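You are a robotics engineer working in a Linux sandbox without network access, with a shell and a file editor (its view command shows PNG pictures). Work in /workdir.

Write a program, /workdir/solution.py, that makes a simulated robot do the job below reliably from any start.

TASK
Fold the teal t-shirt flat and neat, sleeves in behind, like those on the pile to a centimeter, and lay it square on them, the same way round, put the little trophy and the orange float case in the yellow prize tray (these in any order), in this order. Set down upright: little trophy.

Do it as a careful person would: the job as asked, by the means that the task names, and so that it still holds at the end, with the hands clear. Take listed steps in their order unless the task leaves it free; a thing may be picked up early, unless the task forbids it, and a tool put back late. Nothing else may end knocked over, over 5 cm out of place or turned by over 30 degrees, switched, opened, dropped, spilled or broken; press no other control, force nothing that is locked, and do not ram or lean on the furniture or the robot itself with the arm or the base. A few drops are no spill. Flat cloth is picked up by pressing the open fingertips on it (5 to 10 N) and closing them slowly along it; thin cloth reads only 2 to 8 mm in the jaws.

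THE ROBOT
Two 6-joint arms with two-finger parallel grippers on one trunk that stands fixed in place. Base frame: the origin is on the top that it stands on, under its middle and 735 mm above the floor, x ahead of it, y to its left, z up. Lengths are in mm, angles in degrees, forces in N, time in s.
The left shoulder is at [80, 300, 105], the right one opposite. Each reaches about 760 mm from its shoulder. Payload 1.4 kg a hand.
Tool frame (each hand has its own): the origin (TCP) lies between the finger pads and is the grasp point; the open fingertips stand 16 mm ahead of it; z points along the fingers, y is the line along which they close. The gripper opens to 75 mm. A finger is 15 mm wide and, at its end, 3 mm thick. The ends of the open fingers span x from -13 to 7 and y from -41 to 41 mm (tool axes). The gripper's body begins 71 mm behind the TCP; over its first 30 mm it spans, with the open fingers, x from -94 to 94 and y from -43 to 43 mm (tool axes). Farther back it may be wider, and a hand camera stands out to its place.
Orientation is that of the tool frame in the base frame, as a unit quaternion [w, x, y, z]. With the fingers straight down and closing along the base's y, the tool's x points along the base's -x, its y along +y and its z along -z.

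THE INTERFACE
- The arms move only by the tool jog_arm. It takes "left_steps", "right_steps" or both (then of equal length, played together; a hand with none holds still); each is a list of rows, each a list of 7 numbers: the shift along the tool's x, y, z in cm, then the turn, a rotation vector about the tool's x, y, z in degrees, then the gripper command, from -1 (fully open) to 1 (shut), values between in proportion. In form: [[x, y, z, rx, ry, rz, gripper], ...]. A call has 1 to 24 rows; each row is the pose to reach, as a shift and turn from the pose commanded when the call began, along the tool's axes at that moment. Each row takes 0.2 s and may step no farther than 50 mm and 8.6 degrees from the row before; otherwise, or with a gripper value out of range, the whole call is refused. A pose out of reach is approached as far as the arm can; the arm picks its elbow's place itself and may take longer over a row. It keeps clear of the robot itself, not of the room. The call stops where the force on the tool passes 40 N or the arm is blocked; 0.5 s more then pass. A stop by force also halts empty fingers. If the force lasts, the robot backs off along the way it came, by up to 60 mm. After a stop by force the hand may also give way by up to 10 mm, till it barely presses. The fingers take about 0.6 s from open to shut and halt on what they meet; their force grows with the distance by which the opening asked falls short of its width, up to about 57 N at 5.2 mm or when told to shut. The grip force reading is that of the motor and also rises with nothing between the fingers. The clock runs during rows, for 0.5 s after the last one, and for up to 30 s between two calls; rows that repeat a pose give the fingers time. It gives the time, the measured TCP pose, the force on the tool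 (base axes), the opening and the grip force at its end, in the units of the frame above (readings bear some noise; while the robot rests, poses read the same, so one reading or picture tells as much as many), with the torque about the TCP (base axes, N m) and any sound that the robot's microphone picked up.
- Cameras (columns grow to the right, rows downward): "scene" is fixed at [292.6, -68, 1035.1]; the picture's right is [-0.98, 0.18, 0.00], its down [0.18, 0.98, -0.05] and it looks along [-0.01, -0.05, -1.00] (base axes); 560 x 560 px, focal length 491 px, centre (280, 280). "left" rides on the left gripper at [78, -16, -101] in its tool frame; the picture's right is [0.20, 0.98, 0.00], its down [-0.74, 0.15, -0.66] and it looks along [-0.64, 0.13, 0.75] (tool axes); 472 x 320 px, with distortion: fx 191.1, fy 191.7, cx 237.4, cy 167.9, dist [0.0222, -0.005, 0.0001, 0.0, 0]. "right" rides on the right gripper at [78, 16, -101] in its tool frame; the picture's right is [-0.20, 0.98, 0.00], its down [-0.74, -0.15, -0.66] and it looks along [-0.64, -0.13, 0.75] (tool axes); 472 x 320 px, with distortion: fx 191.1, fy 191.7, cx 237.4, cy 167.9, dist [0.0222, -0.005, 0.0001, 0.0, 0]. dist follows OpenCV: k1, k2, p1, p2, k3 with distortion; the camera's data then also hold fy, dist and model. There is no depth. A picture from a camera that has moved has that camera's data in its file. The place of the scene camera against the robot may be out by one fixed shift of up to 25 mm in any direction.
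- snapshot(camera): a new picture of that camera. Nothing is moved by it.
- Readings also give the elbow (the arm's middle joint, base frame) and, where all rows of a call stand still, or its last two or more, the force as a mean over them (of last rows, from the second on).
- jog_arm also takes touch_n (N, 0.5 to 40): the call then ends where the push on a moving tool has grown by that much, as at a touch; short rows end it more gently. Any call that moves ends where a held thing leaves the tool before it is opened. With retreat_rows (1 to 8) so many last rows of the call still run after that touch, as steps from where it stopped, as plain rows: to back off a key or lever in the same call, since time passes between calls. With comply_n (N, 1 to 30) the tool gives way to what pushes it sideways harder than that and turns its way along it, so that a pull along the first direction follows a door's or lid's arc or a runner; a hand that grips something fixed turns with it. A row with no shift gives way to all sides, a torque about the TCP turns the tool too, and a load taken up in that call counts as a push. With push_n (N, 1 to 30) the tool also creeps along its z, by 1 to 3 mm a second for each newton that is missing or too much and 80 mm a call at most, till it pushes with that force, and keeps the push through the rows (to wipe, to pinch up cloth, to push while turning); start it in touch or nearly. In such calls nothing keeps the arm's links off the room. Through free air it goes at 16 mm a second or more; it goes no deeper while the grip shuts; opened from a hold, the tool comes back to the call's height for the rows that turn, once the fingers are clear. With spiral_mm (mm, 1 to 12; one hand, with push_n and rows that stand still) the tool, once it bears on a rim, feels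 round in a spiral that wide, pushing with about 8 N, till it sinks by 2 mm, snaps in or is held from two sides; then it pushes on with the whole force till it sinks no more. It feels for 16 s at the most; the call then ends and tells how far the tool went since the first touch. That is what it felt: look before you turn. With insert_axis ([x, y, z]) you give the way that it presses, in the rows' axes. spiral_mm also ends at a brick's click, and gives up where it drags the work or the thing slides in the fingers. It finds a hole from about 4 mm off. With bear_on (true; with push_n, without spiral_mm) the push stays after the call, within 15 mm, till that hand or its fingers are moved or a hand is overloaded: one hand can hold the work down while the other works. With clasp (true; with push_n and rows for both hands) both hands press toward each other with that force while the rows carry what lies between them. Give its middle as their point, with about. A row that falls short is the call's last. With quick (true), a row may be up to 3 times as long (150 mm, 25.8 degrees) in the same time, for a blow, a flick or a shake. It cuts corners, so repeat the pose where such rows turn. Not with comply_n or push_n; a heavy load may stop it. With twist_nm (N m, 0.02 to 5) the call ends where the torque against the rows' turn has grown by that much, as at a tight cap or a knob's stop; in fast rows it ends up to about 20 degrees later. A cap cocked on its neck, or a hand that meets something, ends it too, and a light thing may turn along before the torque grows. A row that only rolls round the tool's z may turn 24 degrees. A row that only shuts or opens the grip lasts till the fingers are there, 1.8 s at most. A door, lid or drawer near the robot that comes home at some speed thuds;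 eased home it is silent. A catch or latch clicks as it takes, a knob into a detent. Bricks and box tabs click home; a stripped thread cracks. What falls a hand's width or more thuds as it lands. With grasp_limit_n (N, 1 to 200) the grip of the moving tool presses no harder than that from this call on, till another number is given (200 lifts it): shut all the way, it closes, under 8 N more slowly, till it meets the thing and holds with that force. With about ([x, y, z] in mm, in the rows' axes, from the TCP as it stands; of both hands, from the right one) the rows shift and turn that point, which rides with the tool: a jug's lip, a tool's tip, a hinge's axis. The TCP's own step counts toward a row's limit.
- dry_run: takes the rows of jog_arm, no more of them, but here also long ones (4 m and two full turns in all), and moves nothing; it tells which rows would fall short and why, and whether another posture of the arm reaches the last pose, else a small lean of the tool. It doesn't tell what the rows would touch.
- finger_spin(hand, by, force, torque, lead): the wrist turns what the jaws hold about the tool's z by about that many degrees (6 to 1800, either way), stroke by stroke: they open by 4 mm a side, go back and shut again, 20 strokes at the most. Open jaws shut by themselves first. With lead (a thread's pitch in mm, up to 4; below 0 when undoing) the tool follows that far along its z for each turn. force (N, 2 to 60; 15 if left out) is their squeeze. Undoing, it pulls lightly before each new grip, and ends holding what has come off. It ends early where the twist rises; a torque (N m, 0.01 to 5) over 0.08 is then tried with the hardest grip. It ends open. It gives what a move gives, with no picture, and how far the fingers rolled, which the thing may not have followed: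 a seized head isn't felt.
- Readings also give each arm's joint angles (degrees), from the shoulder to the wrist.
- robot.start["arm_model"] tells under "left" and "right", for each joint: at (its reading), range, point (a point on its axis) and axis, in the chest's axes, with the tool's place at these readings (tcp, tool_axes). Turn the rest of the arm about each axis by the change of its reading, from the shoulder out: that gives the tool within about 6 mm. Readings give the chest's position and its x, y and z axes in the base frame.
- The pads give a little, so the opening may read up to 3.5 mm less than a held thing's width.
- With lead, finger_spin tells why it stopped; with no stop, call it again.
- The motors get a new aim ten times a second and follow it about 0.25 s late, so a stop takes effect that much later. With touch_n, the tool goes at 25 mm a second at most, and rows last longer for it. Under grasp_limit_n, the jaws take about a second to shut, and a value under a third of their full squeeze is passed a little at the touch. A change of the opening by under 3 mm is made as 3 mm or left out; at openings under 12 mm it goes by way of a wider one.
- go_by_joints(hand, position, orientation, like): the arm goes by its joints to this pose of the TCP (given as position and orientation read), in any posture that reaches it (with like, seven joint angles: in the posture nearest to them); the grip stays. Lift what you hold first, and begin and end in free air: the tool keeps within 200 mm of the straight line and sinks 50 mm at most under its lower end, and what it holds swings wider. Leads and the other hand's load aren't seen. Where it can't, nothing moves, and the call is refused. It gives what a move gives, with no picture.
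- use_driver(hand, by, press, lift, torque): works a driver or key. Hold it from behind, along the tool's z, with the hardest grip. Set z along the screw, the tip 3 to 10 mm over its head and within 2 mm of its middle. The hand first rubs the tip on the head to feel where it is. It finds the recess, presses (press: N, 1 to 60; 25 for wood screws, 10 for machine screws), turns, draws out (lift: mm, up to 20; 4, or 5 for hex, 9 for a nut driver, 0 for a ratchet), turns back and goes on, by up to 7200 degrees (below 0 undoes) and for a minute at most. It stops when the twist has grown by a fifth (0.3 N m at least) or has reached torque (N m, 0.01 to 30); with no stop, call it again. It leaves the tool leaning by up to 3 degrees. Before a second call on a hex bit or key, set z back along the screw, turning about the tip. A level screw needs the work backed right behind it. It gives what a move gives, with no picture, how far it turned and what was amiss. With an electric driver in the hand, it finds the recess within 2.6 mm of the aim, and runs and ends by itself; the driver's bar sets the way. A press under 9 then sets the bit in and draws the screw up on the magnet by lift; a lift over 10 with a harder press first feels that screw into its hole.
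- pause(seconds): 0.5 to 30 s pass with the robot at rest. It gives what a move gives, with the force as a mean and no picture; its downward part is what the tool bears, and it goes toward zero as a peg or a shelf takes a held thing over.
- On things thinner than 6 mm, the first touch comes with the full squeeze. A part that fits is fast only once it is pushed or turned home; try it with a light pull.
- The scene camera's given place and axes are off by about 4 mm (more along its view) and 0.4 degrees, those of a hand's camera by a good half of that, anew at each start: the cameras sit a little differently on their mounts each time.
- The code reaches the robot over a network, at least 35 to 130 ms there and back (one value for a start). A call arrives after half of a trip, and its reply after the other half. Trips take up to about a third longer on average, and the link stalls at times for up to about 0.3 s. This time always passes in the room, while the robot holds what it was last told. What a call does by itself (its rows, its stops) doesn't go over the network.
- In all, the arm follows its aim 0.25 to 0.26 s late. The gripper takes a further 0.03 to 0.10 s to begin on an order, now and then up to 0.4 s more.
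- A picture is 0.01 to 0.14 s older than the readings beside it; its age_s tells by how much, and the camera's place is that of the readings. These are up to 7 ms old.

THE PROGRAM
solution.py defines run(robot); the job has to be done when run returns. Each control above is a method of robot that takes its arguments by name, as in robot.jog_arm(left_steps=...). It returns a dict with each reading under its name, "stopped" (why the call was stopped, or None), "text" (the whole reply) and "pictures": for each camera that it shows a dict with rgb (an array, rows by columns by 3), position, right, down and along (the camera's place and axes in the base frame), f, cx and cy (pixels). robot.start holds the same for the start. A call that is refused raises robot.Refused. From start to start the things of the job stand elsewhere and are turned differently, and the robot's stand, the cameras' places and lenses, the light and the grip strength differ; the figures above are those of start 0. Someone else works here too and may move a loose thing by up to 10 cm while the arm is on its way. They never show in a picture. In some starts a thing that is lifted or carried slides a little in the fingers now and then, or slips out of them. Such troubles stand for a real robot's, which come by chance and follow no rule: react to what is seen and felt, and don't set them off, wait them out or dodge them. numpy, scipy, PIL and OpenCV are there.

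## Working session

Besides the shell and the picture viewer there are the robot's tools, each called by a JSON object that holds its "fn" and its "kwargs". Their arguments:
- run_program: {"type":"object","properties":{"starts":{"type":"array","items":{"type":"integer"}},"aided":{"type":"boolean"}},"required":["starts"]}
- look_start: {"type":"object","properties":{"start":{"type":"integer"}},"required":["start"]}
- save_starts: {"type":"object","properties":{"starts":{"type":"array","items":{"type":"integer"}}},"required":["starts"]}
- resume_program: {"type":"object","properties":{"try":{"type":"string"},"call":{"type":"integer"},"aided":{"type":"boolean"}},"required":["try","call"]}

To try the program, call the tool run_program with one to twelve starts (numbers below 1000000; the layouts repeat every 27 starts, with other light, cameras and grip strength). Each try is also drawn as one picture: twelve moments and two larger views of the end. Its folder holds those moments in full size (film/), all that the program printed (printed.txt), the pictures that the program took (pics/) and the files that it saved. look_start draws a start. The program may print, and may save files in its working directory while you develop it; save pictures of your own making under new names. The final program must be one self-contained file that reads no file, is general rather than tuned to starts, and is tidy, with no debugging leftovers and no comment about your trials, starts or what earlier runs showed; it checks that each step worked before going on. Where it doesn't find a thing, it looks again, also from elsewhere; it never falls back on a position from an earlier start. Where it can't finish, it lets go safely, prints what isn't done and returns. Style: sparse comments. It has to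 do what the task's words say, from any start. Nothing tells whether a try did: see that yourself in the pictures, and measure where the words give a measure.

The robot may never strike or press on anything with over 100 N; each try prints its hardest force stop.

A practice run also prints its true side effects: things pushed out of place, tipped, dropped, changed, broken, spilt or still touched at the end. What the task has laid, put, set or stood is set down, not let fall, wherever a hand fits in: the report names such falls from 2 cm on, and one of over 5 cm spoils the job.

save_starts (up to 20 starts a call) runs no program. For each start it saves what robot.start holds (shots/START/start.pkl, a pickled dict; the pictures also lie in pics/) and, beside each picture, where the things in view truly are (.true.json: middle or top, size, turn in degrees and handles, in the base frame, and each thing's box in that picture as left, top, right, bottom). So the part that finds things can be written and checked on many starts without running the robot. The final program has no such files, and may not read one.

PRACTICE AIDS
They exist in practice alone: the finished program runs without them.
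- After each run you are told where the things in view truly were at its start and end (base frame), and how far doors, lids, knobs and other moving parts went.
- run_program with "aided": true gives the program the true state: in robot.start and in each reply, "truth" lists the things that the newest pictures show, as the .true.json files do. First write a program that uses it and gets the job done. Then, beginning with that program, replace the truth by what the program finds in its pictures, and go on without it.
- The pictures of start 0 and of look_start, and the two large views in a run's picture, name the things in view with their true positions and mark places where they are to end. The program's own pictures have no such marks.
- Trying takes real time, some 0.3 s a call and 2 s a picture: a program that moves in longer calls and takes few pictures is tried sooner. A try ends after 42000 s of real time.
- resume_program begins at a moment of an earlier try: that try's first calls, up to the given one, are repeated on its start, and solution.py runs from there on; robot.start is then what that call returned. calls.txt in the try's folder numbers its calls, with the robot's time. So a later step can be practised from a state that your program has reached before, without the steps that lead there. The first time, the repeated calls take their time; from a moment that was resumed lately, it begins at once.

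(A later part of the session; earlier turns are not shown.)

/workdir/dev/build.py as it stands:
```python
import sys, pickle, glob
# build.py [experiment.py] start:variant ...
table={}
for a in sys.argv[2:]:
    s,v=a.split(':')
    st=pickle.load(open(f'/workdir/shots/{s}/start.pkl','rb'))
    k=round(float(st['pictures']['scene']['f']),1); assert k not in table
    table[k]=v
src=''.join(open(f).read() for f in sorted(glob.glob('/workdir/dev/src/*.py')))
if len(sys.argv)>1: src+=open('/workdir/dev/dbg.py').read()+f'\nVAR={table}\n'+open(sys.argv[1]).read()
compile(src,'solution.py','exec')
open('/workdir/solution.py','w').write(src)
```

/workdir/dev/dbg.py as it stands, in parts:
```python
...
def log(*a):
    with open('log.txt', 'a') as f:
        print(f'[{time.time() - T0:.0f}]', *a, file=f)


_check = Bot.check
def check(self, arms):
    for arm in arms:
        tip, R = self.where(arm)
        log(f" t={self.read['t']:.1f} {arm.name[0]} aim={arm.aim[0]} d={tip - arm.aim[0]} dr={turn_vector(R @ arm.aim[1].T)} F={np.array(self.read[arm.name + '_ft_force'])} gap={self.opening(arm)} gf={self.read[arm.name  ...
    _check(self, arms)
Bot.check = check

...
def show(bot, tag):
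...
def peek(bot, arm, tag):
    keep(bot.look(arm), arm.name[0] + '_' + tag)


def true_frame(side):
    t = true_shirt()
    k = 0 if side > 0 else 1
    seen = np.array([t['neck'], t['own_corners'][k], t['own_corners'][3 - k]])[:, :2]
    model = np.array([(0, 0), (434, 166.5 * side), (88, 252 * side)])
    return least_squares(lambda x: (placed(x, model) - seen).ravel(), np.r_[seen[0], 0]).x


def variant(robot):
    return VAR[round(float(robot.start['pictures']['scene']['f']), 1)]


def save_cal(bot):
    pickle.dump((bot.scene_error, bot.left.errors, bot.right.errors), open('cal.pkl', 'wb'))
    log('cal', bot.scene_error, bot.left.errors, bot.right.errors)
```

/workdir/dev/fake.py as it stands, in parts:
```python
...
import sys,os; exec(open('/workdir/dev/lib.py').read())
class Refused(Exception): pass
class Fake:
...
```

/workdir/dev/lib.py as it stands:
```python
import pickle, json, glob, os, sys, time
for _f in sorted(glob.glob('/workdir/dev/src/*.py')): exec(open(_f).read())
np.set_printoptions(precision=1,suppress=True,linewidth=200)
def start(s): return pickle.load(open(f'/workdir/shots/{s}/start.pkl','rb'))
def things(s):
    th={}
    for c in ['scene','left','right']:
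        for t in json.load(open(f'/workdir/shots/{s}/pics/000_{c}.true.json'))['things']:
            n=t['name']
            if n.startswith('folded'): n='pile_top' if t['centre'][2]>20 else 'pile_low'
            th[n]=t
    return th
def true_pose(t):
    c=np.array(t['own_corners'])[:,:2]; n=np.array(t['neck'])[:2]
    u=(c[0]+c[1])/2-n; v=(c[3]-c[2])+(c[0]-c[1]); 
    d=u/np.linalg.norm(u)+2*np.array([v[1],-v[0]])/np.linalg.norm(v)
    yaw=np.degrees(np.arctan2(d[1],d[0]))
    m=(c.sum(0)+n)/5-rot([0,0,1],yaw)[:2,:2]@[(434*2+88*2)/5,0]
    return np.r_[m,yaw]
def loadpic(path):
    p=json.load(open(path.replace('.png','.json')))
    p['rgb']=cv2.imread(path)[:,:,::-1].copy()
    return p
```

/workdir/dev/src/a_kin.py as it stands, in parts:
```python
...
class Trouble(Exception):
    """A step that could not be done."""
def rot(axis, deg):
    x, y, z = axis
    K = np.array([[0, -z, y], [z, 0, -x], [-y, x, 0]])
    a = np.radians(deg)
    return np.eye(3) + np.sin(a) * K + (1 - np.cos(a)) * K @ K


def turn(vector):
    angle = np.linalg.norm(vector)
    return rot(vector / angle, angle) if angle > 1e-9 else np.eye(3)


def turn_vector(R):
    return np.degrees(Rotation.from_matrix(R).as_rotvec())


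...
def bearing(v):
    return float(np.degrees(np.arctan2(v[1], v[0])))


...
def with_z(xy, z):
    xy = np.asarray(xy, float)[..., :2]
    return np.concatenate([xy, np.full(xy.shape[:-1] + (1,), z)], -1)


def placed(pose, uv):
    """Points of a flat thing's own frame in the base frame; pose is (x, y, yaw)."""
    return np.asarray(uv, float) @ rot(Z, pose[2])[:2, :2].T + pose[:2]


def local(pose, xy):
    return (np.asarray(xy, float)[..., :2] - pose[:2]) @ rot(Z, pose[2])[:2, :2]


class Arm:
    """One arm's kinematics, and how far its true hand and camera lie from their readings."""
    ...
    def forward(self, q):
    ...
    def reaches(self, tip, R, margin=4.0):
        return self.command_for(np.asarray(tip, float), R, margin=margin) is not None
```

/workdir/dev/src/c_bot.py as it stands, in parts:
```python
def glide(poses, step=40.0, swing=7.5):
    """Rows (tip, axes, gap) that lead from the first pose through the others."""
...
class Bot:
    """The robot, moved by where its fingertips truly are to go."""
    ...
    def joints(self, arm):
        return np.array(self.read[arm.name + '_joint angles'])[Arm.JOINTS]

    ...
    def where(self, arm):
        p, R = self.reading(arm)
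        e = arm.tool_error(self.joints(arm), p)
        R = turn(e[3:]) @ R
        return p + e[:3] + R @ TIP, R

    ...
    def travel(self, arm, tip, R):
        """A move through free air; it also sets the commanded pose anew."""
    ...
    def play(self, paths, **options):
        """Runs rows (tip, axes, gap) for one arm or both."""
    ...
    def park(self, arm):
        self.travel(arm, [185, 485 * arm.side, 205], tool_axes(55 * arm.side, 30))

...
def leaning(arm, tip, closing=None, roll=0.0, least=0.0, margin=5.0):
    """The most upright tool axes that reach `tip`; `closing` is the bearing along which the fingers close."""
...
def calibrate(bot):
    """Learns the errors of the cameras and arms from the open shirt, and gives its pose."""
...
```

View /workdir/dev/o.png

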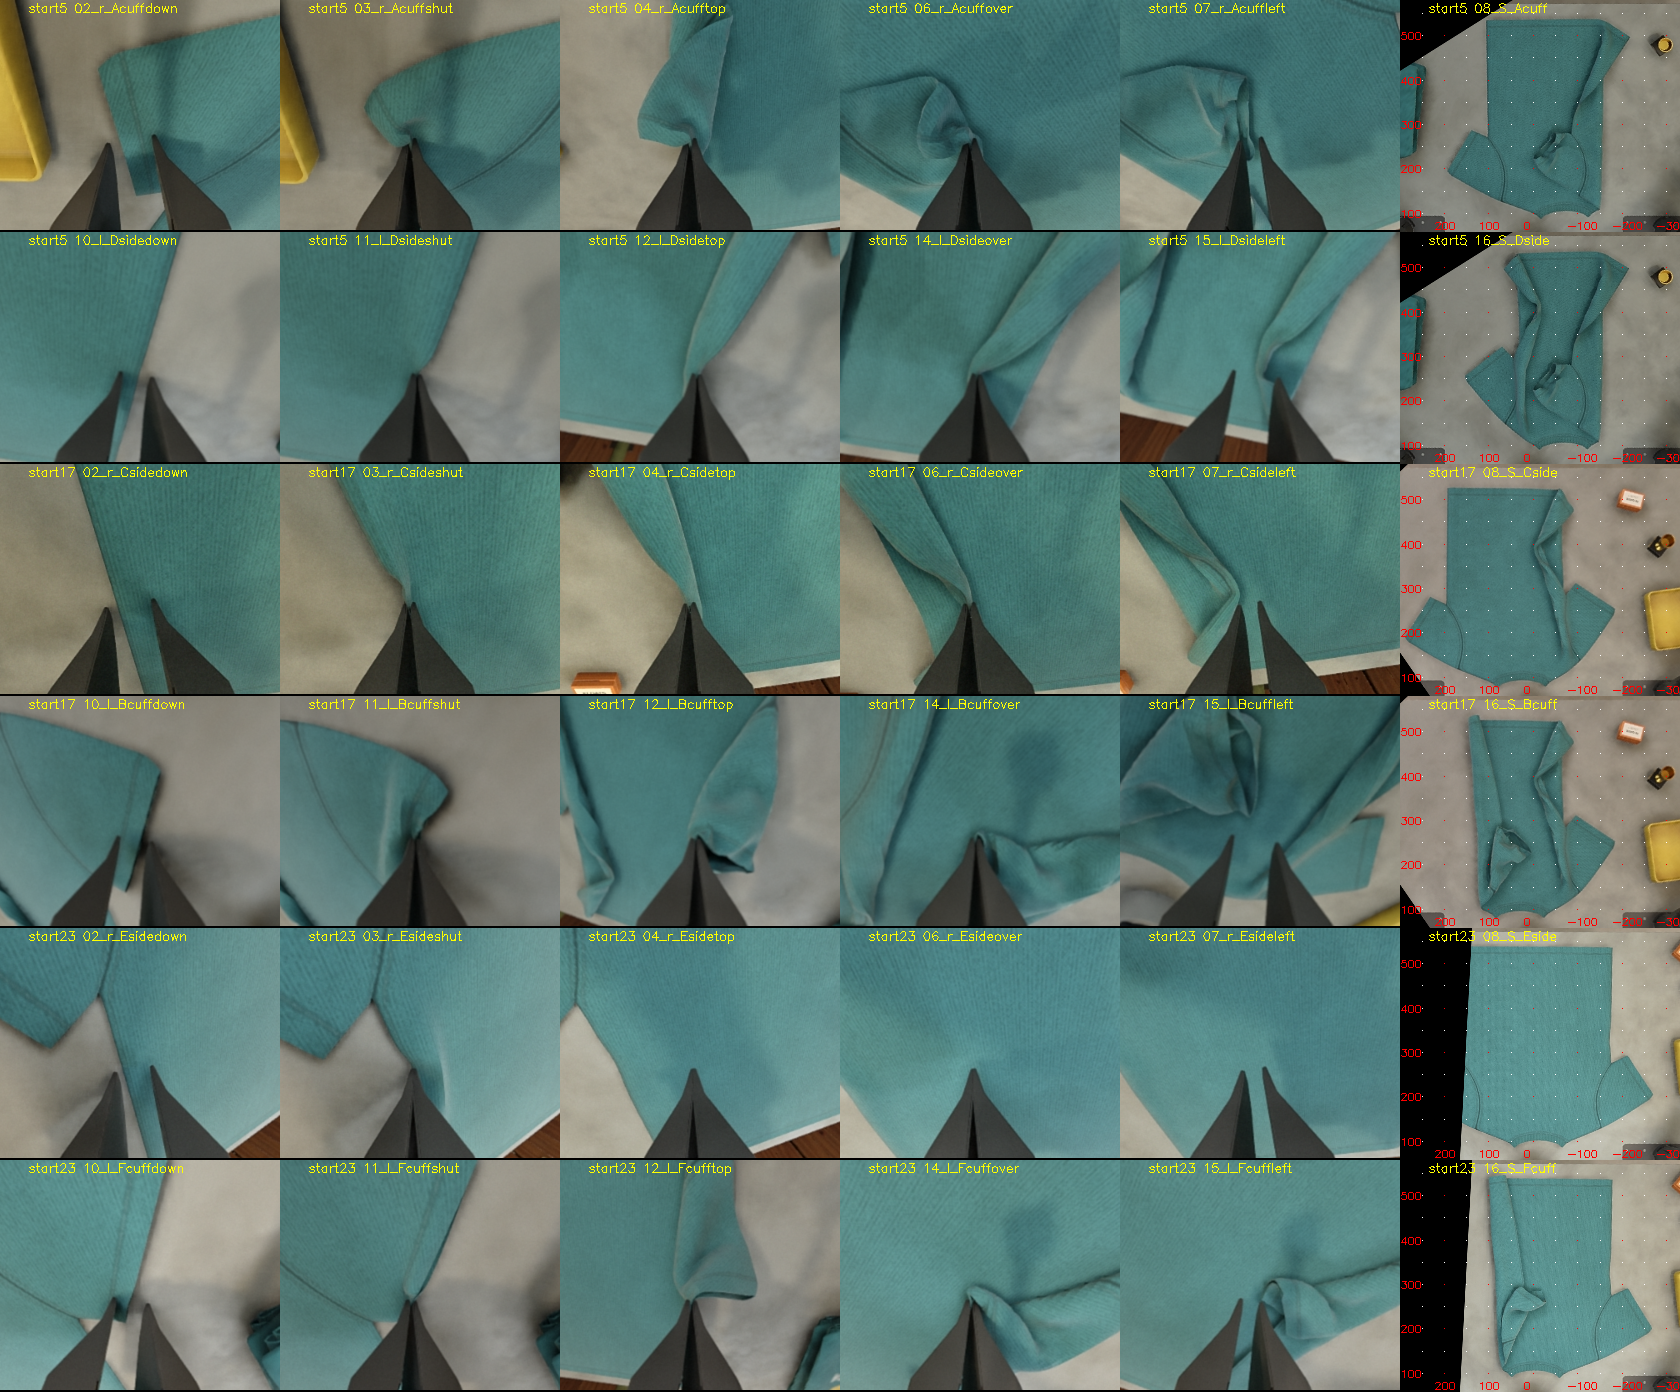

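```bash
cd /workdir/dev
python3 - <<'E'
s=open('/workdir/dev/dbg.py').read()
s=s.replace("""    _check(self, arms)
""","""        with open('joints.txt', 'a') as f:
            print(json.dumps([arm.name, arm.asked[2].tolist(), self.joints(arm).tolist(), self.read[arm.name + '_ft_force'], tip.tolist(), arm.aim[0].tolist()]), file=f)
    if self.read['stopped'] or 'reach' in self.read['text'] or 'short' in self.read['text']:
        log(self.read['text'][:600])
    _check(self, arms)
""")
open('/workdir/dev/dbg.py','w').write(s)
E
cat > e5.py <<'E'


def together(bot, ways, step=40.0):
    """ways: arm -> list of poses; both arms pass them in step."""
    last = {arm: (*arm.aim, arm.gap) for arm in ways}
    paths = {arm: [] for arm in ways}
    for poses in zip(*ways.values()):
        poses = {arm: tuple(o if n is None else n for o, n in zip(last[arm], pose)) for arm, pose in zip(ways, poses)}
        n = max(len(glide([last[arm], poses[arm]], step)) for arm in ways)
        for arm in ways:
            (p0, R0, g0), (p1, R1, g1) = last[arm], poses[arm]
            w = turn_vector(R1 @ R0.T)
            paths[arm] += [(p0 + (p1 - p0) * k / n, turn(w * k / n) @ R0, g0 + (g1 - g0) * k / n) for k in range(1, n + 1)]
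        last = poses
    bot.play(paths)


def reachable(arm, p, R, margin=3.0):
    r = with_z(p[:2] - arm.base, 0)
    axis = np.cross(r / np.linalg.norm(r), Z)
    for t in range(0, 60, 2):
        Q = rot(axis, t) @ R
        if arm.reaches(p, Q, margin):
            return Q
    raise Trouble(f'no way to {p}')


def touch_down(bot, spots, gap):
    """spots: arm -> (xy, R). Returns the tips' heights at the touch."""
    for arm, (xy, R) in spots.items():
        p = with_z(xy, 60)
        bot.travel(arm, p, reachable(arm, p, R))
    together(bot, {arm: [(with_z(xy, 22), R, gap), (with_z(xy, 10), R, gap), (with_z(xy, 2), R, gap), (with_z(xy, -4), R, gap)] for arm, (xy, R) in spots.items()}, step=20)
    floors = {arm: bot.where(arm)[0][2] for arm in spots}
    log('floors', [round(f, 1) for f in floors.values()])
    return floors


def rise(bot, arms, dz=55):
    together(bot, {arm: [(arm.aim[0] + 15 * Z, None, None), (arm.aim[0] + dz * Z, reachable(arm, arm.aim[0] + dz * Z, arm.aim[1]), None)] for arm in arms}, step=25)


def slide(bot, shirt, goal, uvs, deep=6.0, gap=30):
    spots = {}
    for arm, uv in uvs.items():
        a, b = with_z(placed(shirt, uv), 0), with_z(placed(goal, uv), 0)
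        far = max((a, b), key=lambda p: np.linalg.norm(p[:2] - arm.base))
        R = leaning(arm, far + 20 * Z, roll=-0.6 * bearing(far[:2] - arm.base) if uv[0] < 150 else 0)
        spots[arm] = (a, R)
    floors = touch_down(bot, spots, gap)
    together(bot, {arm: [(with_z(spots[arm][0], floors[arm] - deep), None, None), (with_z(placed(goal, uv), floors[arm] - deep), None, None)] for arm, uv in uvs.items()}, step=16)
    rise(bot, uvs)
    for arm in uvs:
        bot.park(arm)


def pinch(bot, spots, gap, shifts, deep=7.0, tag=''):
    floors = touch_down(bot, spots, gap)
    for arm in spots:
        peek(bot, arm, tag + 'down')
    k = int(gap / 6)
    paths = {}
    for arm, (xy, R) in spots.items():
        low = with_z(xy, floors[arm] - deep)
        rows = [(low + with_z(shifts[arm], 0) * i / k, R, gap * (1 - i / k)) for i in range(k + 1)]
        paths[arm] = rows + rows[-1:]
    bot.play(paths)
    for arm in spots:
        peek(bot, arm, tag + 'shut')
    return {arm: with_z(arm.aim[0], floors[arm]) for arm in spots}


def flap(bot, arm, shirt, tag, line=99.0, across=False, high=0.8, back=20, depth=18.0):
    s = arm.side
    other = bot.left if s < 0 else bot.right
    W = lambda u, v: placed(shirt, [u, v * s])
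    gap = 28.0
    out_s = (W(97.5, 260.2) - W(97.5 + 4.5, 260.2 - 19.5)) / 20
    out_h = (W(1, 1) - W(0, 0)) / 2 ** 0.5
    S = W(97.5, 260.2) - out_s * (depth if across else 9)
    H = W(436, 166.5) - out_h * (depth - 5)
    Rs = leaning(arm, with_z(S, 20), closing=bearing(out_s) + (90 if across else 0))
    Rh = leaning(other, with_z(H, 10), margin=3)
    log('tilts', np.degrees(np.arccos(-Rs[2, 2])), np.degrees(np.arccos(-Rh[2, 2])), S, H)
    held = pinch(bot, {other: (H, Rh), arm: (S, Rs)}, gap, {arm: np.zeros(2) if across else -out_s * gap / 2, other: np.zeros(2)}, tag=tag)
    axis = rot(Z, shirt[2]) @ X * s
    paths = {a: [(held[a] + 2 * Z, a.aim[1], 0)] for a in held}
    n = 16
    for a, p0 in held.items():
        u, v = local(shirt, p0) * [1, s]
        R0 = a.aim[1]
        for k in range(1, n + 1):
            t = k / n
            c = 0.7 * np.cos(np.pi * t) + 0.3 * (1 - 2 * t)
            p = with_z(W(u, line + (v - line) * c), p0[2] + 9 * t + high * (v - line) * np.sin(np.pi * t))
            R = rot(axis, back * t * (1 if a is arm else 0.4)) @ R0
            if a is arm:
                R = rot(Z, -s * (26 if not across else 0) * t) @ R
            paths[a].append((p, reachable(a, p, R), 0))
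    together(bot, {a: rows[:9] for a, rows in paths.items()}, step=45)
    show(bot, tag + 'top')
    together(bot, {a: rows[9:] for a, rows in paths.items()}, step=45)
    for a in held:
        peek(bot, a, tag + 'over')
    d = with_z(W(0, -1) - W(0, 0), 0)
    together(bot, {a: [(a.aim[0] + d, None, 20), (a.aim[0] + 5 * d, None, 20), (a.aim[0] + 25 * d + 8 * Z, None, 20)] for a in held}, step=12)
    rise(bot, held)
    for a in (arm, other):
        bot.park(a)
    show(bot, tag)


def run(robot):
    bot = Bot(robot)
    var = variant(robot)
    shirt = calibrate(bot)
    save_cal(bot)
    try:
        s = 1 if shirt[1] < -35 else -1
        goal = np.array([82, -45 * s, 0])
        slide(bot, shirt, goal, {bot.left: (50, 125), bot.right: (50, -125)})
        show(bot, 'slid')
        for k, v in enumerate(var):
            arm, other = (bot.left, bot.right) if s > 0 else (bot.right, bot.left)
            if k:
                shirt = true_frame(s)
                slide(bot, shirt, np.array([82, -45 * s, 0]), {other: (70, -60 * s), arm: (330, -60 * s)})
                show(bot, 'slid')
            shirt = true_frame(s)
            log('variant', v, shirt)
            flap(bot, arm, shirt, v, across=v in 'BD', high=0.8 if v in 'AB' else 0.55)
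            s = -s
    except Trouble as e:
        log(e)
E
cd ..; python3 dev/build.py dev/e5.py 5:AB 21:BA 1:CD; python3 dev/fake.py 5 21 1
```

```text
[4] cal [-5.4 14.4 -8.9  0.2 -0.1 -0.1] [-0.  -0.2  0.2 -0.1 -0.2  0.   0.  -0.   0.   0.2  0.5  0.   0.5 -0.8 -0.2  0.1 -0.1  0.   0.   0.   0.8 -0.1
[4] floors [np.float64(-0.0), np.float64(-0.4)]
[4] variant A [103.1 -60.    0.1]
[4] tilts 0.0 32.5 [202.4 191.5] [529.8  97.7]
[4] the right hand cannot reach [530.  98.  22.]
[4] cal [-6.5  5.3 -8.8 -0.  -0.   0.3] [ 0.1 -0.2  0.1  0.1 -0.1 -0.   0.  -0.  -0.   0.2  0.5  0.   1.6 -1.1 -0.7  0.1 -0.  -0.   0.1  0.1  0.7 -0.1
[4] floors [np.float64(-0.4), np.float64(-0.0)]
[4] variant B [152.9  40.    0.1]
[4] tilts 0.0 45.0 [ 254.6 -202.6] [ 579.8 -116.9]
[4] floors [np.float64(1.1), np.float64(-0.0)]
[5] the right hand cannot reach [254. 100.  13.]
[4] cal [-7.5  5.1 -9.8 -0.  -0.4 -0.5] [ 0.1 -0.   0.1 -0.2 -0.1  0.   0.  -0.   0.   0.2  0.5 -0.   1.3 -0.6 -0.5  0.1  0.  -0.   0.2  0.1  0.4 -0.1
[4] floors [np.float64(-0.6), np.float64(-0.3)]
[4] variant C [ 220.9 -117.3    0.4]
[5] tilts 0.0 47.5 [318.8 134.8] [646.7  42.8]
[5] floors [np.float64(0.9), np.float64(-0.6)]
[7] the left hand cannot reach [ 324. -161.    8.]
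5 calls 33 t 43
21 calls 37 t 60
1 calls 37 t 62
```

```bash
cd /workdir; python3 - <<'E'
s=open('dev/e5.py').read()
s=s.replace("        last = poses\n    bot.play(paths)","        last = poses\n    bot.play({arm: [(p, reachable(arm, p, R, 2), g) for p, R, g in rows] for arm, rows in paths.items()})")
s=s.replace("n = max(len(glide([last[arm], poses[arm]], step)) for arm in ways)","n = max(len(glide([last[arm], poses[arm]], step, 6.5)) for arm in ways)")
s=s.replace("for t in range(0, 60, 2):","for t in range(0, 60):")
s=s.replace("shirt = true_frame(s)\n            log","shirt = true_frame(s) if not os.environ.get('FAKE') else np.array([82, -45 * s, 0])\n            log")
s=s.replace("shirt = true_frame(s)\n                slide","shirt = true_frame(s) if not os.environ.get('FAKE') else np.array([82, 45 * s, 0])\n                slide")
open('dev/e5.py','w').write(s)
s=open('dev/fake.py').read()
s=s.replace("class Refused","os.environ['FAKE']='1'\nclass Refused",1)
open('dev/fake.py','w').write(s)
E
python3 dev/build.py dev/e5.py 5:AB 21:BA 1:CD; python3 dev/fake.py 5 21 1 | grep -v cal
```

```text
[4] floors [np.float64(-0.0), np.float64(-0.4)]
[4] variant A [ 82 -45   0]
[4] tilts 0.0 32.5 [181.5 206.4] [508.8 112.3]
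[4] floors [np.float64(0.8), np.float64(-0.2)]
[5] floors [np.float64(0.1), np.float64(0.6)]
[5] variant B [82 45  0]
[6] tilts 0.0 32.5 [ 183.6 -197.6] [ 508.8 -112.3]
[6] floors [np.float64(1.0), np.float64(-0.4)]
[4] floors [np.float64(-0.4), np.float64(-0.0)]
[4] variant B [82 45  0]
[4] tilts 0.0 32.5 [ 183.6 -197.6] [ 508.8 -112.3]
[4] floors [np.float64(1.1), np.float64(-0.2)]
[6] floors [np.float64(-0.1), np.float64(0.7)]
[6] variant A [ 82 -45   0]
[6] tilts 0.0 32.5 [181.5 206.4] [508.8 112.3]
[6] floors [np.float64(0.4), np.float64(-0.6)]
[4] floors [np.float64(-0.6), np.float64(-0.3)]
[4] variant C [ 82 -45   0]
[4] tilts 0.0 32.5 [181.5 206.4] [508.8 112.3]
[5] floors [np.float64(1.0), np.float64(-1.1)]
[5] floors [np.float64(-0.9), np.float64(0.6)]
[6] variant D [82 45  0]
[6] tilts 0.0 32.5 [ 183.6 -197.6] [ 508.8 -112.3]
[6] floors [np.float64(0.2), np.float64(-0.6)]
```

{"fn": "run_program", "kwargs": {"starts": [5,21,1], "aided": true}}

```text
start 5: the program ran to its end; ended at 56 s after 64 calls; force stops 0; side effects: derby shirt is still touched; picture: runs/008_start5/film.png
truly, at the start (base frame, mm): teal t-shirt middle [306.0, -60.0, 2.0], its own corners (two of the hem, then the upper outer ends) [[537.0, 107.0, 2.0], [537.0, -226.0, 2.0], [191.0, -312.0, 3.0], [191.0, 192.0, 3.0]], the middle of its top edge [103.0, -60.0, 2.0], 100% lying open; little trophy middle [477.0, -285.0, 26.0], turned 128.0 degrees; derby tray top [223.0, -402.0, 4.0], turned 106.0 degrees; orange float case middle [490.0, -402.0, 11.0], turned 153.0 degrees; folded teal t-shirt middle [336.0, 343.0, 31.0], turned 83.0 degrees; folded teal t-shirt middle [337.0, 345.0, 10.0], turned 80.0 degrees; jig case middle [432.0, 510.0, 8.0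], turned 96.0 degrees; yellow prize tray middle [223.0, -402.0, 14.0], turned 106.0 degrees; spoon case middle [342.0, 507.0, 8.0], turned 82.0 degrees; flat box left side middle [349.0, 591.0, 2.0], turned to 0.0 degrees (shut 90.0, open 0.0); flat box left front ear middle [445.0, 591.0, 2.0], turned to -0.0 degrees (shut 90.0, open 0.0); flat box front wall middle [443.0, 705.0, 2.0], turned to -0.0 degrees (shut 90.0, open 0.0); flat box middle [349.0, 705.0, 2.0], turned 90.0 degrees; flat box wall top middle [469.0, 705.0, 2.0], turned to -0.0 degrees (shut 90.0, open 0.0); flat box inner wall middle [494.0, 705.0, 2.0], turned to 0.0 degrees (shut 90.0, open 0.0)
truly, at the end (base frame, mm): teal t-shirt middle [295.0, -62.0, 12.0], its own corners (two of the hem, then the upper outer ends) [[524.0, 45.0, 18.0], [528.0, -209.0, 2.0], [181.0, -298.0, 2.0], [182.0, 15.0, 114.0]], the middle of its top edge [92.0, -47.0, 2.0], 86% lying open; little trophy middle [477.0, -285.0, 26.0], turned 128.0 degrees; derby tray top [223.0, -402.0, 4.0], turned 106.0 degrees; orange float case middle [490.0, -402.0, 11.0], turned 153.0 degrees; folded teal t-shirt middle [337.0, 345.0, 10.0], turned 80.0 degrees; folded teal t-shirt middle [336.0, 343.0, 31.0], turned 83.0 degrees; yellow prize tray middle [223.0, -402.0, 14.0], turned 106.0 degrees
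truly, parts that move: flat box left side turns from 90 (shut) to 0 (open) degrees: 0 at the start, 0 to 0 on the way, 0 at the end; flat box left front ear turns from 90 (shut) to 0 (open) degrees: -0 at the start, -0 to -0 on the way, -0 at the end; flat box front wall turns from 90 (shut) to 0 (open) degrees: -0 at the start, -0 to -0 on the way, -0 at the end; flat box wall top turns from 90 (shut) to 0 (open) degrees: -0 at the start, -0 to -0 on the way, -0 at the end; flat box inner wall turns from 90 (shut) to 0 (open) degrees: 0 at the start, 0 to 0 on the way, 0 at the end; flat box left lid wing turns from 90 (shut) to 0 (open) degrees: 0 at the start, 0 to 0 on the way, 0 at the end; flat box left back ear turns from 90 (shut) to 0 (open) degrees: 0 at the start, 0 to 0 on the way, 0 at the end; flat box lid turns from 90 (shut) to 0 (open) degrees: -0 at the start, -0 to -0 on the way, -0 at the end

start 21: the program ran to its end; ended at 57 s after 62 calls; force stops 0; side effects: derby shirt is still touched; picture: runs/008_start21/film.png
truly, at the start (base frame, mm): teal t-shirt middle [356.0, 40.0, 2.0], its own corners (two of the hem, then the upper outer ends) [[587.0, 207.0, 2.0], [587.0, -126.0, 2.0], [241.0, -212.0, 3.0], [241.0, 292.0, 3.0]], the middle of its top edge [153.0, 40.0, 2.0], 100% lying open; little trophy middle [449.0, -319.0, 26.0], turned 80.0 degrees; derby tray top [274.0, -295.0, 4.0], turned 70.0 degrees; orange float case middle [452.0, -225.0, 11.0], turned 92.0 degrees; folded teal t-shirt middle [431.0, 411.0, 31.0], turned 106.0 degrees; folded teal t-shirt middle [433.0, 402.0, 10.0], turned 103.0 degrees; yellow prize tray middle [274.0, -295.0, 14.0], turned 70.0 degrees; spoon case middle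 [392.0, 607.0, 8.0], turned 82.0 degrees; jig case middle [482.0, 610.0, 8.0], turned 96.0 degrees; flat box left side middle [399.0, 691.0, 2.0], turned to 0.0 degrees (shut 90.0, open 0.0); flat box left front ear middle [495.0, 691.0, 2.0], turned to -0.0 degrees (shut 90.0, open 0.0)
truly, at the end (base frame, mm): teal t-shirt middle [297.0, 44.0, 12.0], its own corners (two of the hem, then the upper outer ends) [[533.0, 194.0, 2.0], [516.0, -136.0, 6.0], [188.0, -99.0, 116.0], [187.0, 289.0, 2.0]], the middle of its top edge [96.0, 38.0, 2.0], 92% lying open; little trophy middle [449.0, -319.0, 26.0], turned 80.0 degrees; derby tray top [274.0, -295.0, 4.0], turned 70.0 degrees; orange float case middle [452.0, -225.0, 11.0], turned 92.0 degrees; yellow prize tray middle [274.0, -295.0, 14.0], turned 70.0 degrees
truly, parts that move: flat box left side turns from 90 (shut) to 0 (open) degrees: 0 at the start, 0 to 0 on the way, 0 at the end; flat box left front ear turns from 90 (shut) to 0 (open) degrees: -0 at the start, -0 to -0 on the way, -0 at the end; flat box lid turns from 90 (shut) to 0 (open) degrees: -0 at the start, -0 to -0 on the way, -0 at the end; flat box lid flap turns from 90 (shut) to 0 (open) degrees: 0 at the start, 0 to 0 on the way, 0 at the end; flat box left back ear turns from 90 (shut) to 0 (open) degrees: 0 at the start, 0 to 0 on the way, 0 at the end; flat box back wall turns from 90 (shut) to 0 (open) degrees: -0 at the start, -0 to -0 on the way, -0 at the end; flat box left lid wing turns from 90 (shut) to 0 (open) degrees: 0 at the start, 0 to 0 on the way, 0 at the end

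start 1: the program ran to its end; ended at 63 s after 64 calls; force stops 0; side effects: derby shirt is still touched; picture: runs/008_start1/film.png
truly, at the start (base frame, mm): teal t-shirt middle [424.0, -116.0, 2.0], its own corners (two of the hem, then the upper outer ends) [[654.0, 52.0, 2.0], [657.0, -281.0, 2.0], [311.0, -369.0, 3.0], [307.0, 135.0, 3.0]], the middle of its top edge [221.0, -117.0, 2.0], 100% lying open; little trophy middle [446.0, -376.0, 26.0], turned 111.0 degrees; derby tray top [287.0, -437.0, 4.0], turned 79.0 degrees; orange float case middle [530.0, -442.0, 11.0], turned -148.0 degrees; folded teal t-shirt middle [444.0, 287.0, 31.0], turned 84.0 degrees; folded teal t-shirt middle [445.0, 289.0, 10.0], turned 82.0 degrees; sinker tin middle [352.0, 455.0, 8.0], turned 90.0 degrees; spoon case middle [442.0, 457.0, 8.0], turned 82.0 degrees; jig case middle [532.0, 460.0, 8.0], turned 96.0 degrees; yellow prize tray middle [287.0, -437.0, 14.0], turned 79.0 degrees; flat box left back ear middle [355.0, 541.0, 2.0], turned to 0.0 degrees (shut 90.0, open 0.0); flat box left side middle [449.0, 541.0, 2.0], turned to 0.0 degrees (shut 90.0, open 0.0); flat box left front ear middle [545.0, 541.0, 2.0], turned to -0.0 degrees (shut 90.0, open 0.0); flat box back wall middle [354.0, 655.0, 2.0], turned to -0.0 degrees (shut 90.0, open 0.0); flat box middle [449.0, 655.0, 2.0], turned 90.0 degrees; flat box front wall middle [543.0, 655.0, 2.0], turned to -0.0 degrees (shut 90.0, open 0.0)
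truly, at the end (base frame, mm): teal t-shirt middle [294.0, -59.0, 7.0], its own corners (two of the hem, then the upper outer ends) [[524.0, 115.0, 13.0], [524.0, -213.0, 2.0], [175.0, -296.0, 2.0], [183.0, 5.0, 74.0]], the middle of its top edge [91.0, -43.0, 2.0], 92% lying open; little trophy middle [446.0, -376.0, 26.0], turned 111.0 degrees; derby tray top [287.0, -437.0, 4.0], turned 79.0 degrees; orange float case middle [530.0, -442.0, 11.0], turned -148.0 degrees; folded teal t-shirt middle [445.0, 289.0, 10.0], turned 82.0 degrees; folded teal t-shirt middle [444.0, 287.0, 31.0], turned 84.0 degrees
truly, parts that move: flat box left back ear turns from 90 (shut) to 0 (open) degrees: 0 at the start, 0 to 0 on the way, 0 at the end; flat box left side turns from 90 (shut) to 0 (open) degrees: 0 at the start, 0 to 0 on the way, 0 at the end; flat box left front ear turns from 90 (shut) to 0 (open) degrees: -0 at the start, -0 to -0 on the way, -0 at the end; flat box back wall turns from 90 (shut) to 0 (open) degrees: -0 at the start, -0 to -0 on the way, -0 at the end; flat box front wall turns from 90 (shut) to 0 (open) degrees: -0 at the start, -0 to -0 on the way, -0 at the end; flat box left lid wing turns from 90 (shut) to 0 (open) degrees: 0 at the start, 0 to 0 on the way, 0 at the end; flat box lid turns from 90 (shut) to 0 (open) degrees: -0 at the start, -0 to -0 on the way, -0 at the end; flat box right back ear turns from 90 (shut) to 0 (open) degrees: 0 at the start, 0 to 0 on the way, 0 at the end
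```

```bash
cd /workdir; for s in 5 21 1; do echo == $s; sed -n '/ cal /,$p' runs/008_start$s/log.txt | grep -v 'pic \|centre\| cal ' | tail -$([ $s = 5 ] && echo 28 || echo 8) | cut -c1-330; done; python3 dev/vw.py 60,580,-330,300,2.25,2 6 runs/008_start{5,21,1}/v/0[1-6]*
```

```text
== 5
[100] tilts 0.0 32.5 [187.8 200. ] [514.6 104. ]
[104]  t=47.1 r aim=[514.6 104.   60. ] d=[-1.5  7.5  1.6] dr=[ 0.6 -0.6  0.5] F=[-13.5 -11.1  -4. ] gap=30.0 gf=0.0 
[108]  t=48.8 l aim=[187.8 200.   60. ] d=[ 0.5 -1.8  1.2] dr=[-0.4 -0.2  0. ] F=[2.4 0.2 2.1] gap=30.2 gf=0.1 
[124]  t=50.4 r aim=[514.6 104.   -4. ] d=[3.3 8.  7.1] dr=[ 1.3 -1.3  0.4] F=[8.9 8.5 3.9] gap=27.1 gf=0.0 
[124]  t=50.4 l aim=[187.8 200.   -4. ] d=[ 0.4 -1.1  4.7] dr=[-0.5 -0.   0.2] F=[ 2.1 -3.4  4.8] gap=27.3 gf=0.4 
[124] floors [np.float64(3.1), np.float64(0.7)]
[198]  t=52.3 r aim=[514.6 104.   -3.9] d=[4.  5.1 7.3] dr=[ 1.1 -1.1  0. ] F=[-1.6 -0.6  0.1] gap=1.9 gf=0.6 
[198]  t=52.3 l aim=[190.9 186.3  -6.3] d=[-0.8  0.4  6.9] dr=[-0.8  0.4 -0.3] F=[0.  2.6 7.7] gap=2.1 gf=54.4 
[286]  t=55.1 r aim=[514.2  45.7  54.3] d=[-0.8 -0.4 -5.4] dr=[-0.5  0.7 -0.2] F=[7.5 5.4 1.4] gap=0.0 gf=41.3 
[286]  t=55.1 l aim=[190.1  47.6 116.2] d=[-0.5  0.1  0.7] dr=[-0.4  0.1  0.5] F=[-4.   7.9 -5. ] gap=2.1 gf=53.7 
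[322]  t=56.2 r aim=[513.9 -12.6  12.1] d=[ 1.9 37.5 37.4] dr=[-3.3  0.3 -0.6] F=[6.7 5.1 2.5] gap=0.0 gf=41.8 
[322]  t=56.2 l aim=[189.3 -91.2   9.7] d=[  3.2 107.1 106.5] dr=[-8.   3.3 10.9] F=[-5.5 10.6 -5.5] gap=2.1 gf=54.2 
[322] t: 56.2
left_position: [196.8, 18.2, 134.1]
left_orientation: [0.045, 0.003, 0.997, 0.061]
left_ft_force: [-5.5, 10.6, -5.5]
left_moment: [0.03, 0.02, 0.09]
left_finger_gap: 2.1
left_gripper_force: 54.2
left_joint angles: [61.3, 17.2, 0.0, 82.2, 84.2, 97.8, 61.1]
left_elbow: [106.9, 214.0, 357.1]
left hand out of reach, approached as far as the arm can: row 2 (row 2: the arm would meet the other arm; short by 15.0 mm and 1.0 degrees)
right_position: [509.3, 24.3, 75.2]
right_orientation: [0.298, -0.329, 0.881, 0.162]
right_ft_force: [6.7, 5.1, 2.5]
right_moment: [-0.11, 0.06, -0.09]
right_fing
[322] a move was cut short: out of reach
== 21
right_orientation: [-0.043, -0.635, 0.77, -0.036]
right_ft_force: [-3.2, -6.6, -4.3]
right_moment: [0.13, -0.02, -0.01]
right_finger_gap: 2.5
right_gripper_force: 51.9
right_joint angles: [62.7, 10.1, 0.0, 93.0, 83.1, 91.8, -16.2]
right_elbow: [89.9, -241.1, 364.
[337] a move was cut short: out of reach
== 1
left_elbow: [123.1, 183.3, 344.1]
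left hand out of reach, approached as far as the arm can: row 3 (row 3: the arm would meet the other arm; short by 24.0 mm and 2.0 degrees)
right_position: [512.1, 9.3, 48.8]
right_orientation: [0.269, -0.347, 0.887, 0.142]
right_ft_force: [-8.7, -4.6, -2.5]
right_moment: [0.02, -0.13, -0.11]
right_f
[490] a move was cut short: out of reach
```

View /workdir/dev/o.png

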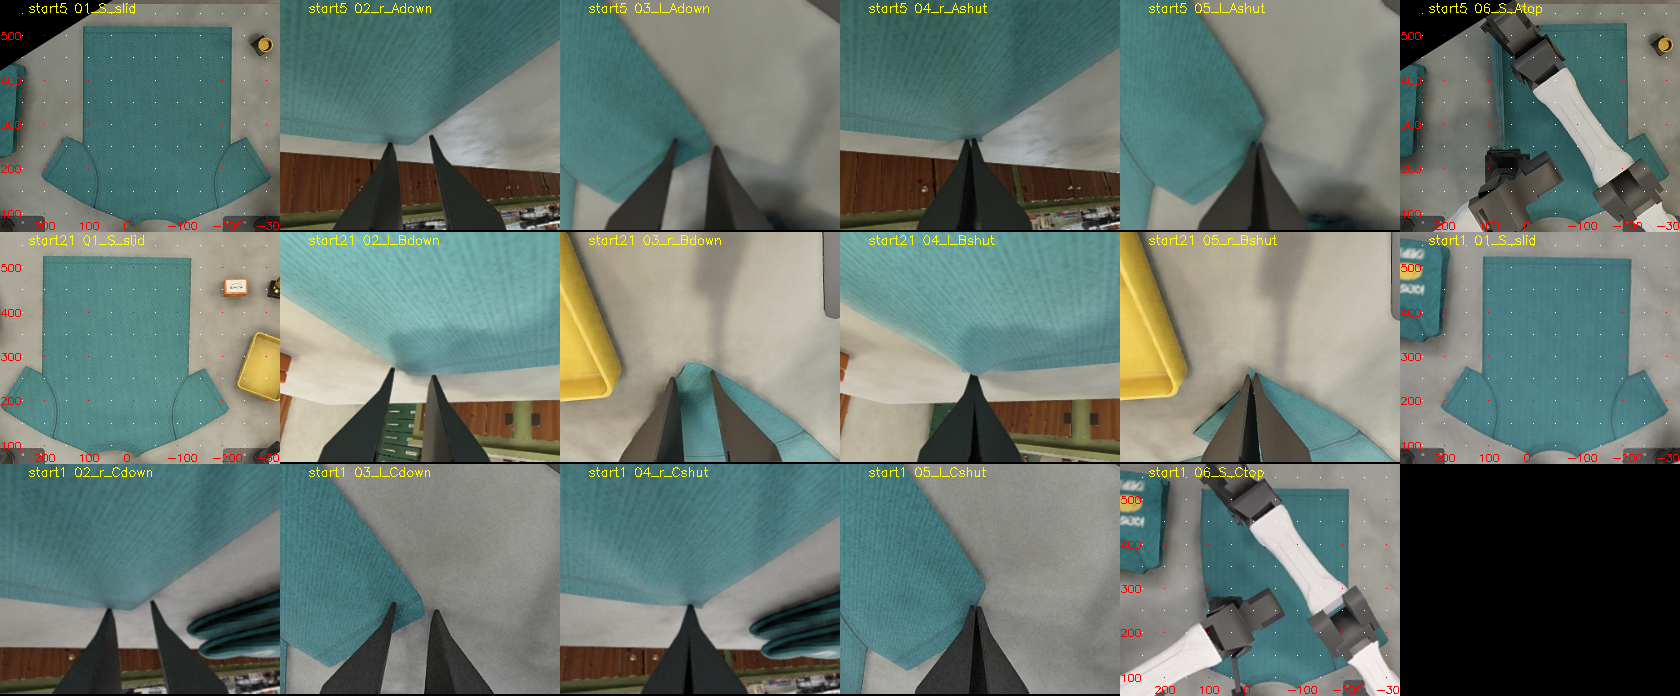

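```bash
cd /workdir; for s in 21 1; do echo == $s; sed -n '/tilts/,$p' runs/008_start$s/log.txt | grep ' t=' | head -8 | cut -c1-150; done; grep -A14 ' cal ' runs/008_start1/log.txt | grep ' t=' | cut -c1-130; python3 - <<'E'
exec(open('dev/lib.py').read())
np.set_printoptions(precision=2)
for s in (5,21,1):
    L=[json.loads(l) for l in open(f'runs/008_start{s}/joints.txt')]
    for h in ('left','right'):
        A=[l for l in L if l[0]==h]; qa=np.array([l[1] for l in A]); q=np.array([l[2] for l in A])
        e=(q-qa)[1:12]; d=np.sign(np.diff(qa,axis=0))[:11]
        print(s,h,'mean',e.mean(0),'lag',(e*d).mean(0),'sd',(e-d*(e*d).mean(0)).std(0))
E
```

```text
== 21
[112]  t=47.4 l aim=[ 514.5 -119.2   60. ] d=[-2.7 -5.   2. ] dr=[ 0.  -0.4 -0.8] F=[-11.1   9.5  -2.6] gap=30.2 gf=0.0 
[115]  t=49.3 r aim=[ 188.  -199.7   60. ] d=[-0.   1.8  1.7] dr=[ 0.7  0.2 -0.1] F=[ 0.3 -0.7  1. ] gap=30.2 gf=0.0 
[139]  t=50.9 l aim=[ 514.5 -119.2   -4. ] d=[ 2.2 -4.2  9. ] dr=[-1.1 -1.1 -0.3] F=[ 4.9 -4.3  3.4] gap=27.4 gf=0.1 
[139]  t=50.9 r aim=[ 188.  -199.7   -4. ] d=[-0.5  1.   8.6] dr=[ 0.5  0.3 -0.3] F=[ 0.   0.3 11.8] gap=27.0 gf=0.1 
[226]  t=53.7 l aim=[ 514.5 -119.2   -2. ] d=[ 3.2 -3.8  7.8] dr=[-1.  -1.3 -0.1] F=[-1.3  1.5  0.3] gap=0.0 gf=40.0 
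[226]  t=53.7 r aim=[ 188.  -199.7   -2.4] d=[ 2.4 -0.9  7.4] dr=[-0.2 -0.5 -0.1] F=[1.  0.4 7.6] gap=2.9 gf=51.7 
[337]  t=56.9 l aim=[515.4 -60.9  56.1] d=[ -0.9 -10.1  -5. ] dr=[0.8 0.2 0.2] F=[ 14.1 -10.7   3.1] gap=0.0 gf=40.2 
[337]  t=56.9 r aim=[190.2 -56.1 124. ] d=[ -0.5 -34.3  -4.8] dr=[-1.4  1.8  0.1] F=[-3.2 -6.6 -4.3] gap=2.5 gf=51.9 
== 1
[211]  t=53.1 r aim=[517.7 104.6  60. ] d=[ 0.5  3.  12.3] dr=[ 0.9 -1.3 -0.2] F=[0.  1.1 2.1] gap=30.6 gf=0.1 
[216]  t=54.9 l aim=[191.6 202.9  60. ] d=[ 0.4 -0.6  0.9] dr=[-0.3 -0.  -0.1] F=[-1.6  3.1 -0.5] gap=30.6 gf=0.0 
[242]  t=56.5 r aim=[517.7 104.6  -4. ] d=[ 3.3  4.1 10.9] dr=[ 1.2 -1.2 -0. ] F=[4.  4.7 3.2] gap=27.6 gf=0.1 
[242]  t=56.5 l aim=[191.6 202.9  -4. ] d=[-0.2 -1.5  2. ] dr=[-0.4 -0.  -0.1] F=[-0.2 -0.7  2. ] gap=27.6 gf=0.0 
[322]  t=58.7 r aim=[517.7 104.6  -0.1] d=[2.8 1.8 7.9] dr=[ 0.5 -1.  -0.1] F=[-1.9 -0.1  1.6] gap=0.0 gf=38.6 
[322]  t=58.7 l aim=[194.6 189.2  -9. ] d=[-1.4  0.1  6.7] dr=[-0.5  0.1 -0.4] F=[1.7 3.8 8.8] gap=1.8 gf=53.9 
[433]  t=61.5 r aim=[516.9  46.3  43.5] d=[-0.6 -0.1 -4. ] dr=[-0.5  0.4 -0.1] F=[-7.6 -5.  -2.7] gap=0.0 gf=37.8 
[433]  t=61.5 l aim=[192.8  50.4  78.9] d=[ 2.  -0.8 -0.4] dr=[-0.6 -0.3  0.1] F=[-3.4  7.5 -2.8] gap=1.6 gf=54.3 
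[55]  t=36.9 l aim=[271.1   7.9  60. ] d=[-0.2 -2.8  0.6] dr=[-1.2 -0.5 -0.4] F=[-2.8  4.8 -1.2] gap=75.0 gf=0.1 
[57]  t=38.5 r aim=[ 272.8 -242.1   60. ] d=[1.6 1.2 2. ] dr=[ 0.4 -0.5  0.2] F=[5.9 0.2 2.6] gap=75.0 gf=0.0 
[69]  t=40.8 l aim=[271.1   7.9  -4. ] d=[-0.8 -1.1  3.6] dr=[-0.5  0.  -0.2] F=[-0.1  0.4  2. ] gap=27.7 gf=0.6 
[69]  t=40.8 r aim=[ 272.8 -242.1   -4. ] d=[-0.1  0.6  3.2] dr=[ 0.2 -0.1  0.1] F=[ 1.6 -0.3  3.2] gap=29.6 gf=3.4 
[163]  t=44.5 l aim=[132.   80.   -6.4] d=[ 9.1 -8.5  5.6] dr=[-2.  -1.5 -0.1] F=[ 2.3 -2.   5.3] gap=30.6 gf=0.0 
[163]  t=44.5 r aim=[ 132.  -170.    -6.8] d=[7.6 5.4 5.9] dr=[ 0.9 -1.7 -0. ] F=[ 1.4 -3.6  5.3] gap=27.8 gf=0.1 
[195]  t=46.4 l aim=[132.   80.   48.6] d=[ 1.7 -0.4 -2.4] dr=[ 0.2 -0.3 -0.2] F=[ 0.6 -1.4  0.1] gap=30.6 gf=0.1 
[195]  t=46.4 r aim=[ 132.  -170.    48.2] d=[ 0.3 -1.8 -1.4] dr=[-0.5 -0.3 -0.1] F=[-0.1 -0.1 -1.5] gap=30.6 gf=0.0 
[200]  t=48.5 l aim=[185. 485. 205.] d=[ 0.4  1.5 -1.7] dr=[0.2 0.1 0.1] F=[ 1.2 -1.  -2.3] gap=30.6 gf=0.0 
[204]  t=50.5 r aim=[ 185. -485.  205.] d=[ 0.2 -1.1 -1.8] dr=[ 0.1  0.2 -0.1] F=[-1.2  3.1 -6.5] gap=30.6 gf=0.1 
5 left mean [-0.11 -0.05  0.03 -0.09 -0.06 -0.01] lag [-0.06 -0.23 -0.33 -0.23 -0.13 -0.19] sd [0.13 0.21 0.14 0.21 0.2  0.15]
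5 right mean [-0.07 -0.03  0.08 -0.12 -0.05 -0.09] lag [-0.16 -0.25 -0.27 -0.36 -0.06 -0.06] sd [0.08 0.14 0.16 0.18 0.21 0.34]
21 left mean [-0.04  0.03  0.08 -0.11 -0.02 -0.01] lag [-0.03 -0.31 -0.27 -0.39 -0.16 -0.15] sd [0.09 0.19 0.19 0.26 0.23 0.16]
21 right mean [-0.11 -0.03  0.14 -0.16 -0.05 -0.05] lag [-0.11 -0.21 -0.25 -0.2  -0.15 -0.18] sd [0.13 0.24 0.21 0.3  0.23 0.18]
1 left mean [-0.09  0.1  -0.07  0.06  0.02  0.04] lag [ 0.04 -0.45 -0.12 -0.14 -0.21 -0.18] sd [0.21 0.25 0.29 0.34 0.15 0.22]
1 right mean [-0.09  0.07  0.05 -0.01 -0.08 -0.09] lag [ 0.01 -0.23 -0.24 -0.14 -0.03 -0.2 ] sd [0.15 0.14 0.19 0.23 0.14 0.13]
```

```bash
cd /workdir; python3 - <<'E'
exec(open('dev/lib.py').read())
np.set_printoptions(precision=2)
import matplotlib
E
python3 - <<'E'
exec(open('/workdir/dev/lib.py').read())
np.set_printoptions(precision=2)
for s in (5,21,1):
    L=[json.loads(l) for l in open(f'/workdir/runs/008_start{s}/joints.txt')]
    for h in ('left','right'):
        arm=Arm(start(s),h); T=[];D=[]
        for l in L:
            if l[0]!=h: continue
            q=np.array(l[2]); p,R,pts,ax=arm.forward(q); d=q-l[1]
            if np.abs(d).max()>4: continue
            T.append(np.cross(ax,p-pts)@l[3]/1000); D.append(d)
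        T=np.array(T);D=np.array(D)
        k=(T*D).sum(0)/(D*D).sum(0)
        print(s,h,'k Nm/deg',k,'resid',(T-k*D).std(0),'sdT',T.std(0))
        if s==1 and h=='right':
            for t,d in zip(T,D): print(t,d)
E
```

```text
5 left k Nm/deg [ 0.5   0.58  2.54 -0.07 -0.16  0.12] resid [0.24 0.82 1.33 1.23 0.17 0.12] sdT [0.26 0.84 1.95 1.23 0.18 0.12]
5 right k Nm/deg [ 0.62  0.17  2.03  0.02 -0.08  0.  ] resid [0.29 1.08 1.55 1.5  0.18 0.07] sdT [0.33 1.08 1.91 1.5  0.18 0.07]
21 left k Nm/deg [ 0.09 -0.03  1.06 -0.45  0.05  0.03] resid [0.37 1.04 1.71 1.51 0.22 0.07] sdT [0.37 1.04 2.01 1.55 0.22 0.07]
21 right k Nm/deg [ 0.66  1.38  1.23  0.21  0.06 -0.11] resid [0.3  0.71 1.77 1.15 0.15 0.08] sdT [0.32 0.97 1.9  1.16 0.16 0.08]
1 left k Nm/deg [ 0.96  0.87  1.79  0.17 -0.36  0.08] resid [0.34 1.35 2.26 1.99 0.19 0.19] sdT [0.39 1.46 2.47 2.   0.22 0.19]
1 right k Nm/deg [-0.1   0.75  1.17  0.25  0.05  0.15] resid [0.32 1.08 2.03 1.49 0.16 0.11] sdT [0.32 1.16 2.13 1.5  0.16 0.12]
[ 0.1  -0.68 -2.11 -1.24 -0.08  0.02] [-0.26  0.38 -0.08  0.    0.12 -0.13]
[-0.03  0.37  1.52  1.22  0.01 -0.  ] [ 0.18 -0.1  -0.05 -0.29 -0.1  -0.21]
[ 0.27 -0.98 -1.39 -0.52 -0.   -0.06] [-0.24  0.36 -0.35  0.13 -0.02 -0.01]
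[-0.3   0.21  0.69  0.49  0.16 -0.04] [-0.09 -0.31  0.34  0.12 -0.2  -0.41]
[ 0.02  0.15  0.59  0.44  0.03 -0.07] [-0.07  0.53 -0.42  0.43 -0.18  0.01]
[ 0.14 -0.36 -1.72 -1.36  0.01 -0.18] [-0.15  0.1  -0.02  0.26 -0.25 -0.02]
[ 0.33  1.23  2.51  1.64 -0.15  0.04] [-0.1   0.24  0.42 -0.31 -0.1  -0.41]
[-0.39  1.45  3.45  2.6   0.09  0.2 ] [-0.02 -0.03  0.34  0.33 -0.31  0.18]
[-0.27  2.06  3.73  2.87  0.31 -0.37] [-0.12 -0.2   0.03 -0.06  0.17 -0.25]
[ 0.42 -1.39 -3.05 -2.25 -0.14  0.04] [-0.15  0.24 -0.11 -0.14  0.1   0.3 ]
[-0.12  1.72  3.83  2.93 -0.07  0.18] [ 0.18 -0.33  0.53 -0.33  0.01  0.15]
[ 0.32 -0.03 -0.96 -0.85 -0.25  0.06] [-0.36  0.28 -0.18 -0.3   0.02 -0.33]
[-0.3  -0.67 -2.19 -1.27  0.18 -0.03] [ 0.   -0.32 -0.23 -0.05 -0.25 -0.19]
[-0.16 -0.78 -1.09 -0.2   0.09 -0.02] [ 0.04 -0.54 -0.37  0.7  -0.25 -0.06]
[-0.47 -0.55 -0.46  0.59  0.41 -0.16] [ 0.06 -0.75 -1.32  0.13  0.74  0.17]
[ 0.01  0.19  0.35 -0.02  0.04 -0.  ] [ 0.07 -0.14  0.31 -0.1   0.54  0.28]
[ 0.17  0.91  2.4   1.26 -0.13  0.04] [ 0.    0.24  0.22 -0.31  0.14 -0.06]
[ 0.5  -1.24 -0.82 -0.39 -0.14  0.03] [ 0.31 -1.85  1.44 -1.15  0.41  0.18]
[ 0.54 -2.4  -2.29 -1.68 -0.15  0.03] [ 0.11 -0.6  -0.56 -0.52 -0.    0.18]
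[ 0.71 -0.81 -0.27  0.19 -0.2   0.05] [ 0.01 -0.57 -0.23 -0.38  0.3  -0.02]
[ 0.31  1.95  3.02  2.29 -0.09  0.07] [ 0.14  0.6  -0.38  0.31  0.27  0.01]Traceback (most recent call last):
  File "<stdin>", line 3, in <module>
ModuleNotFoundError: No module named 'matplotlib'
```

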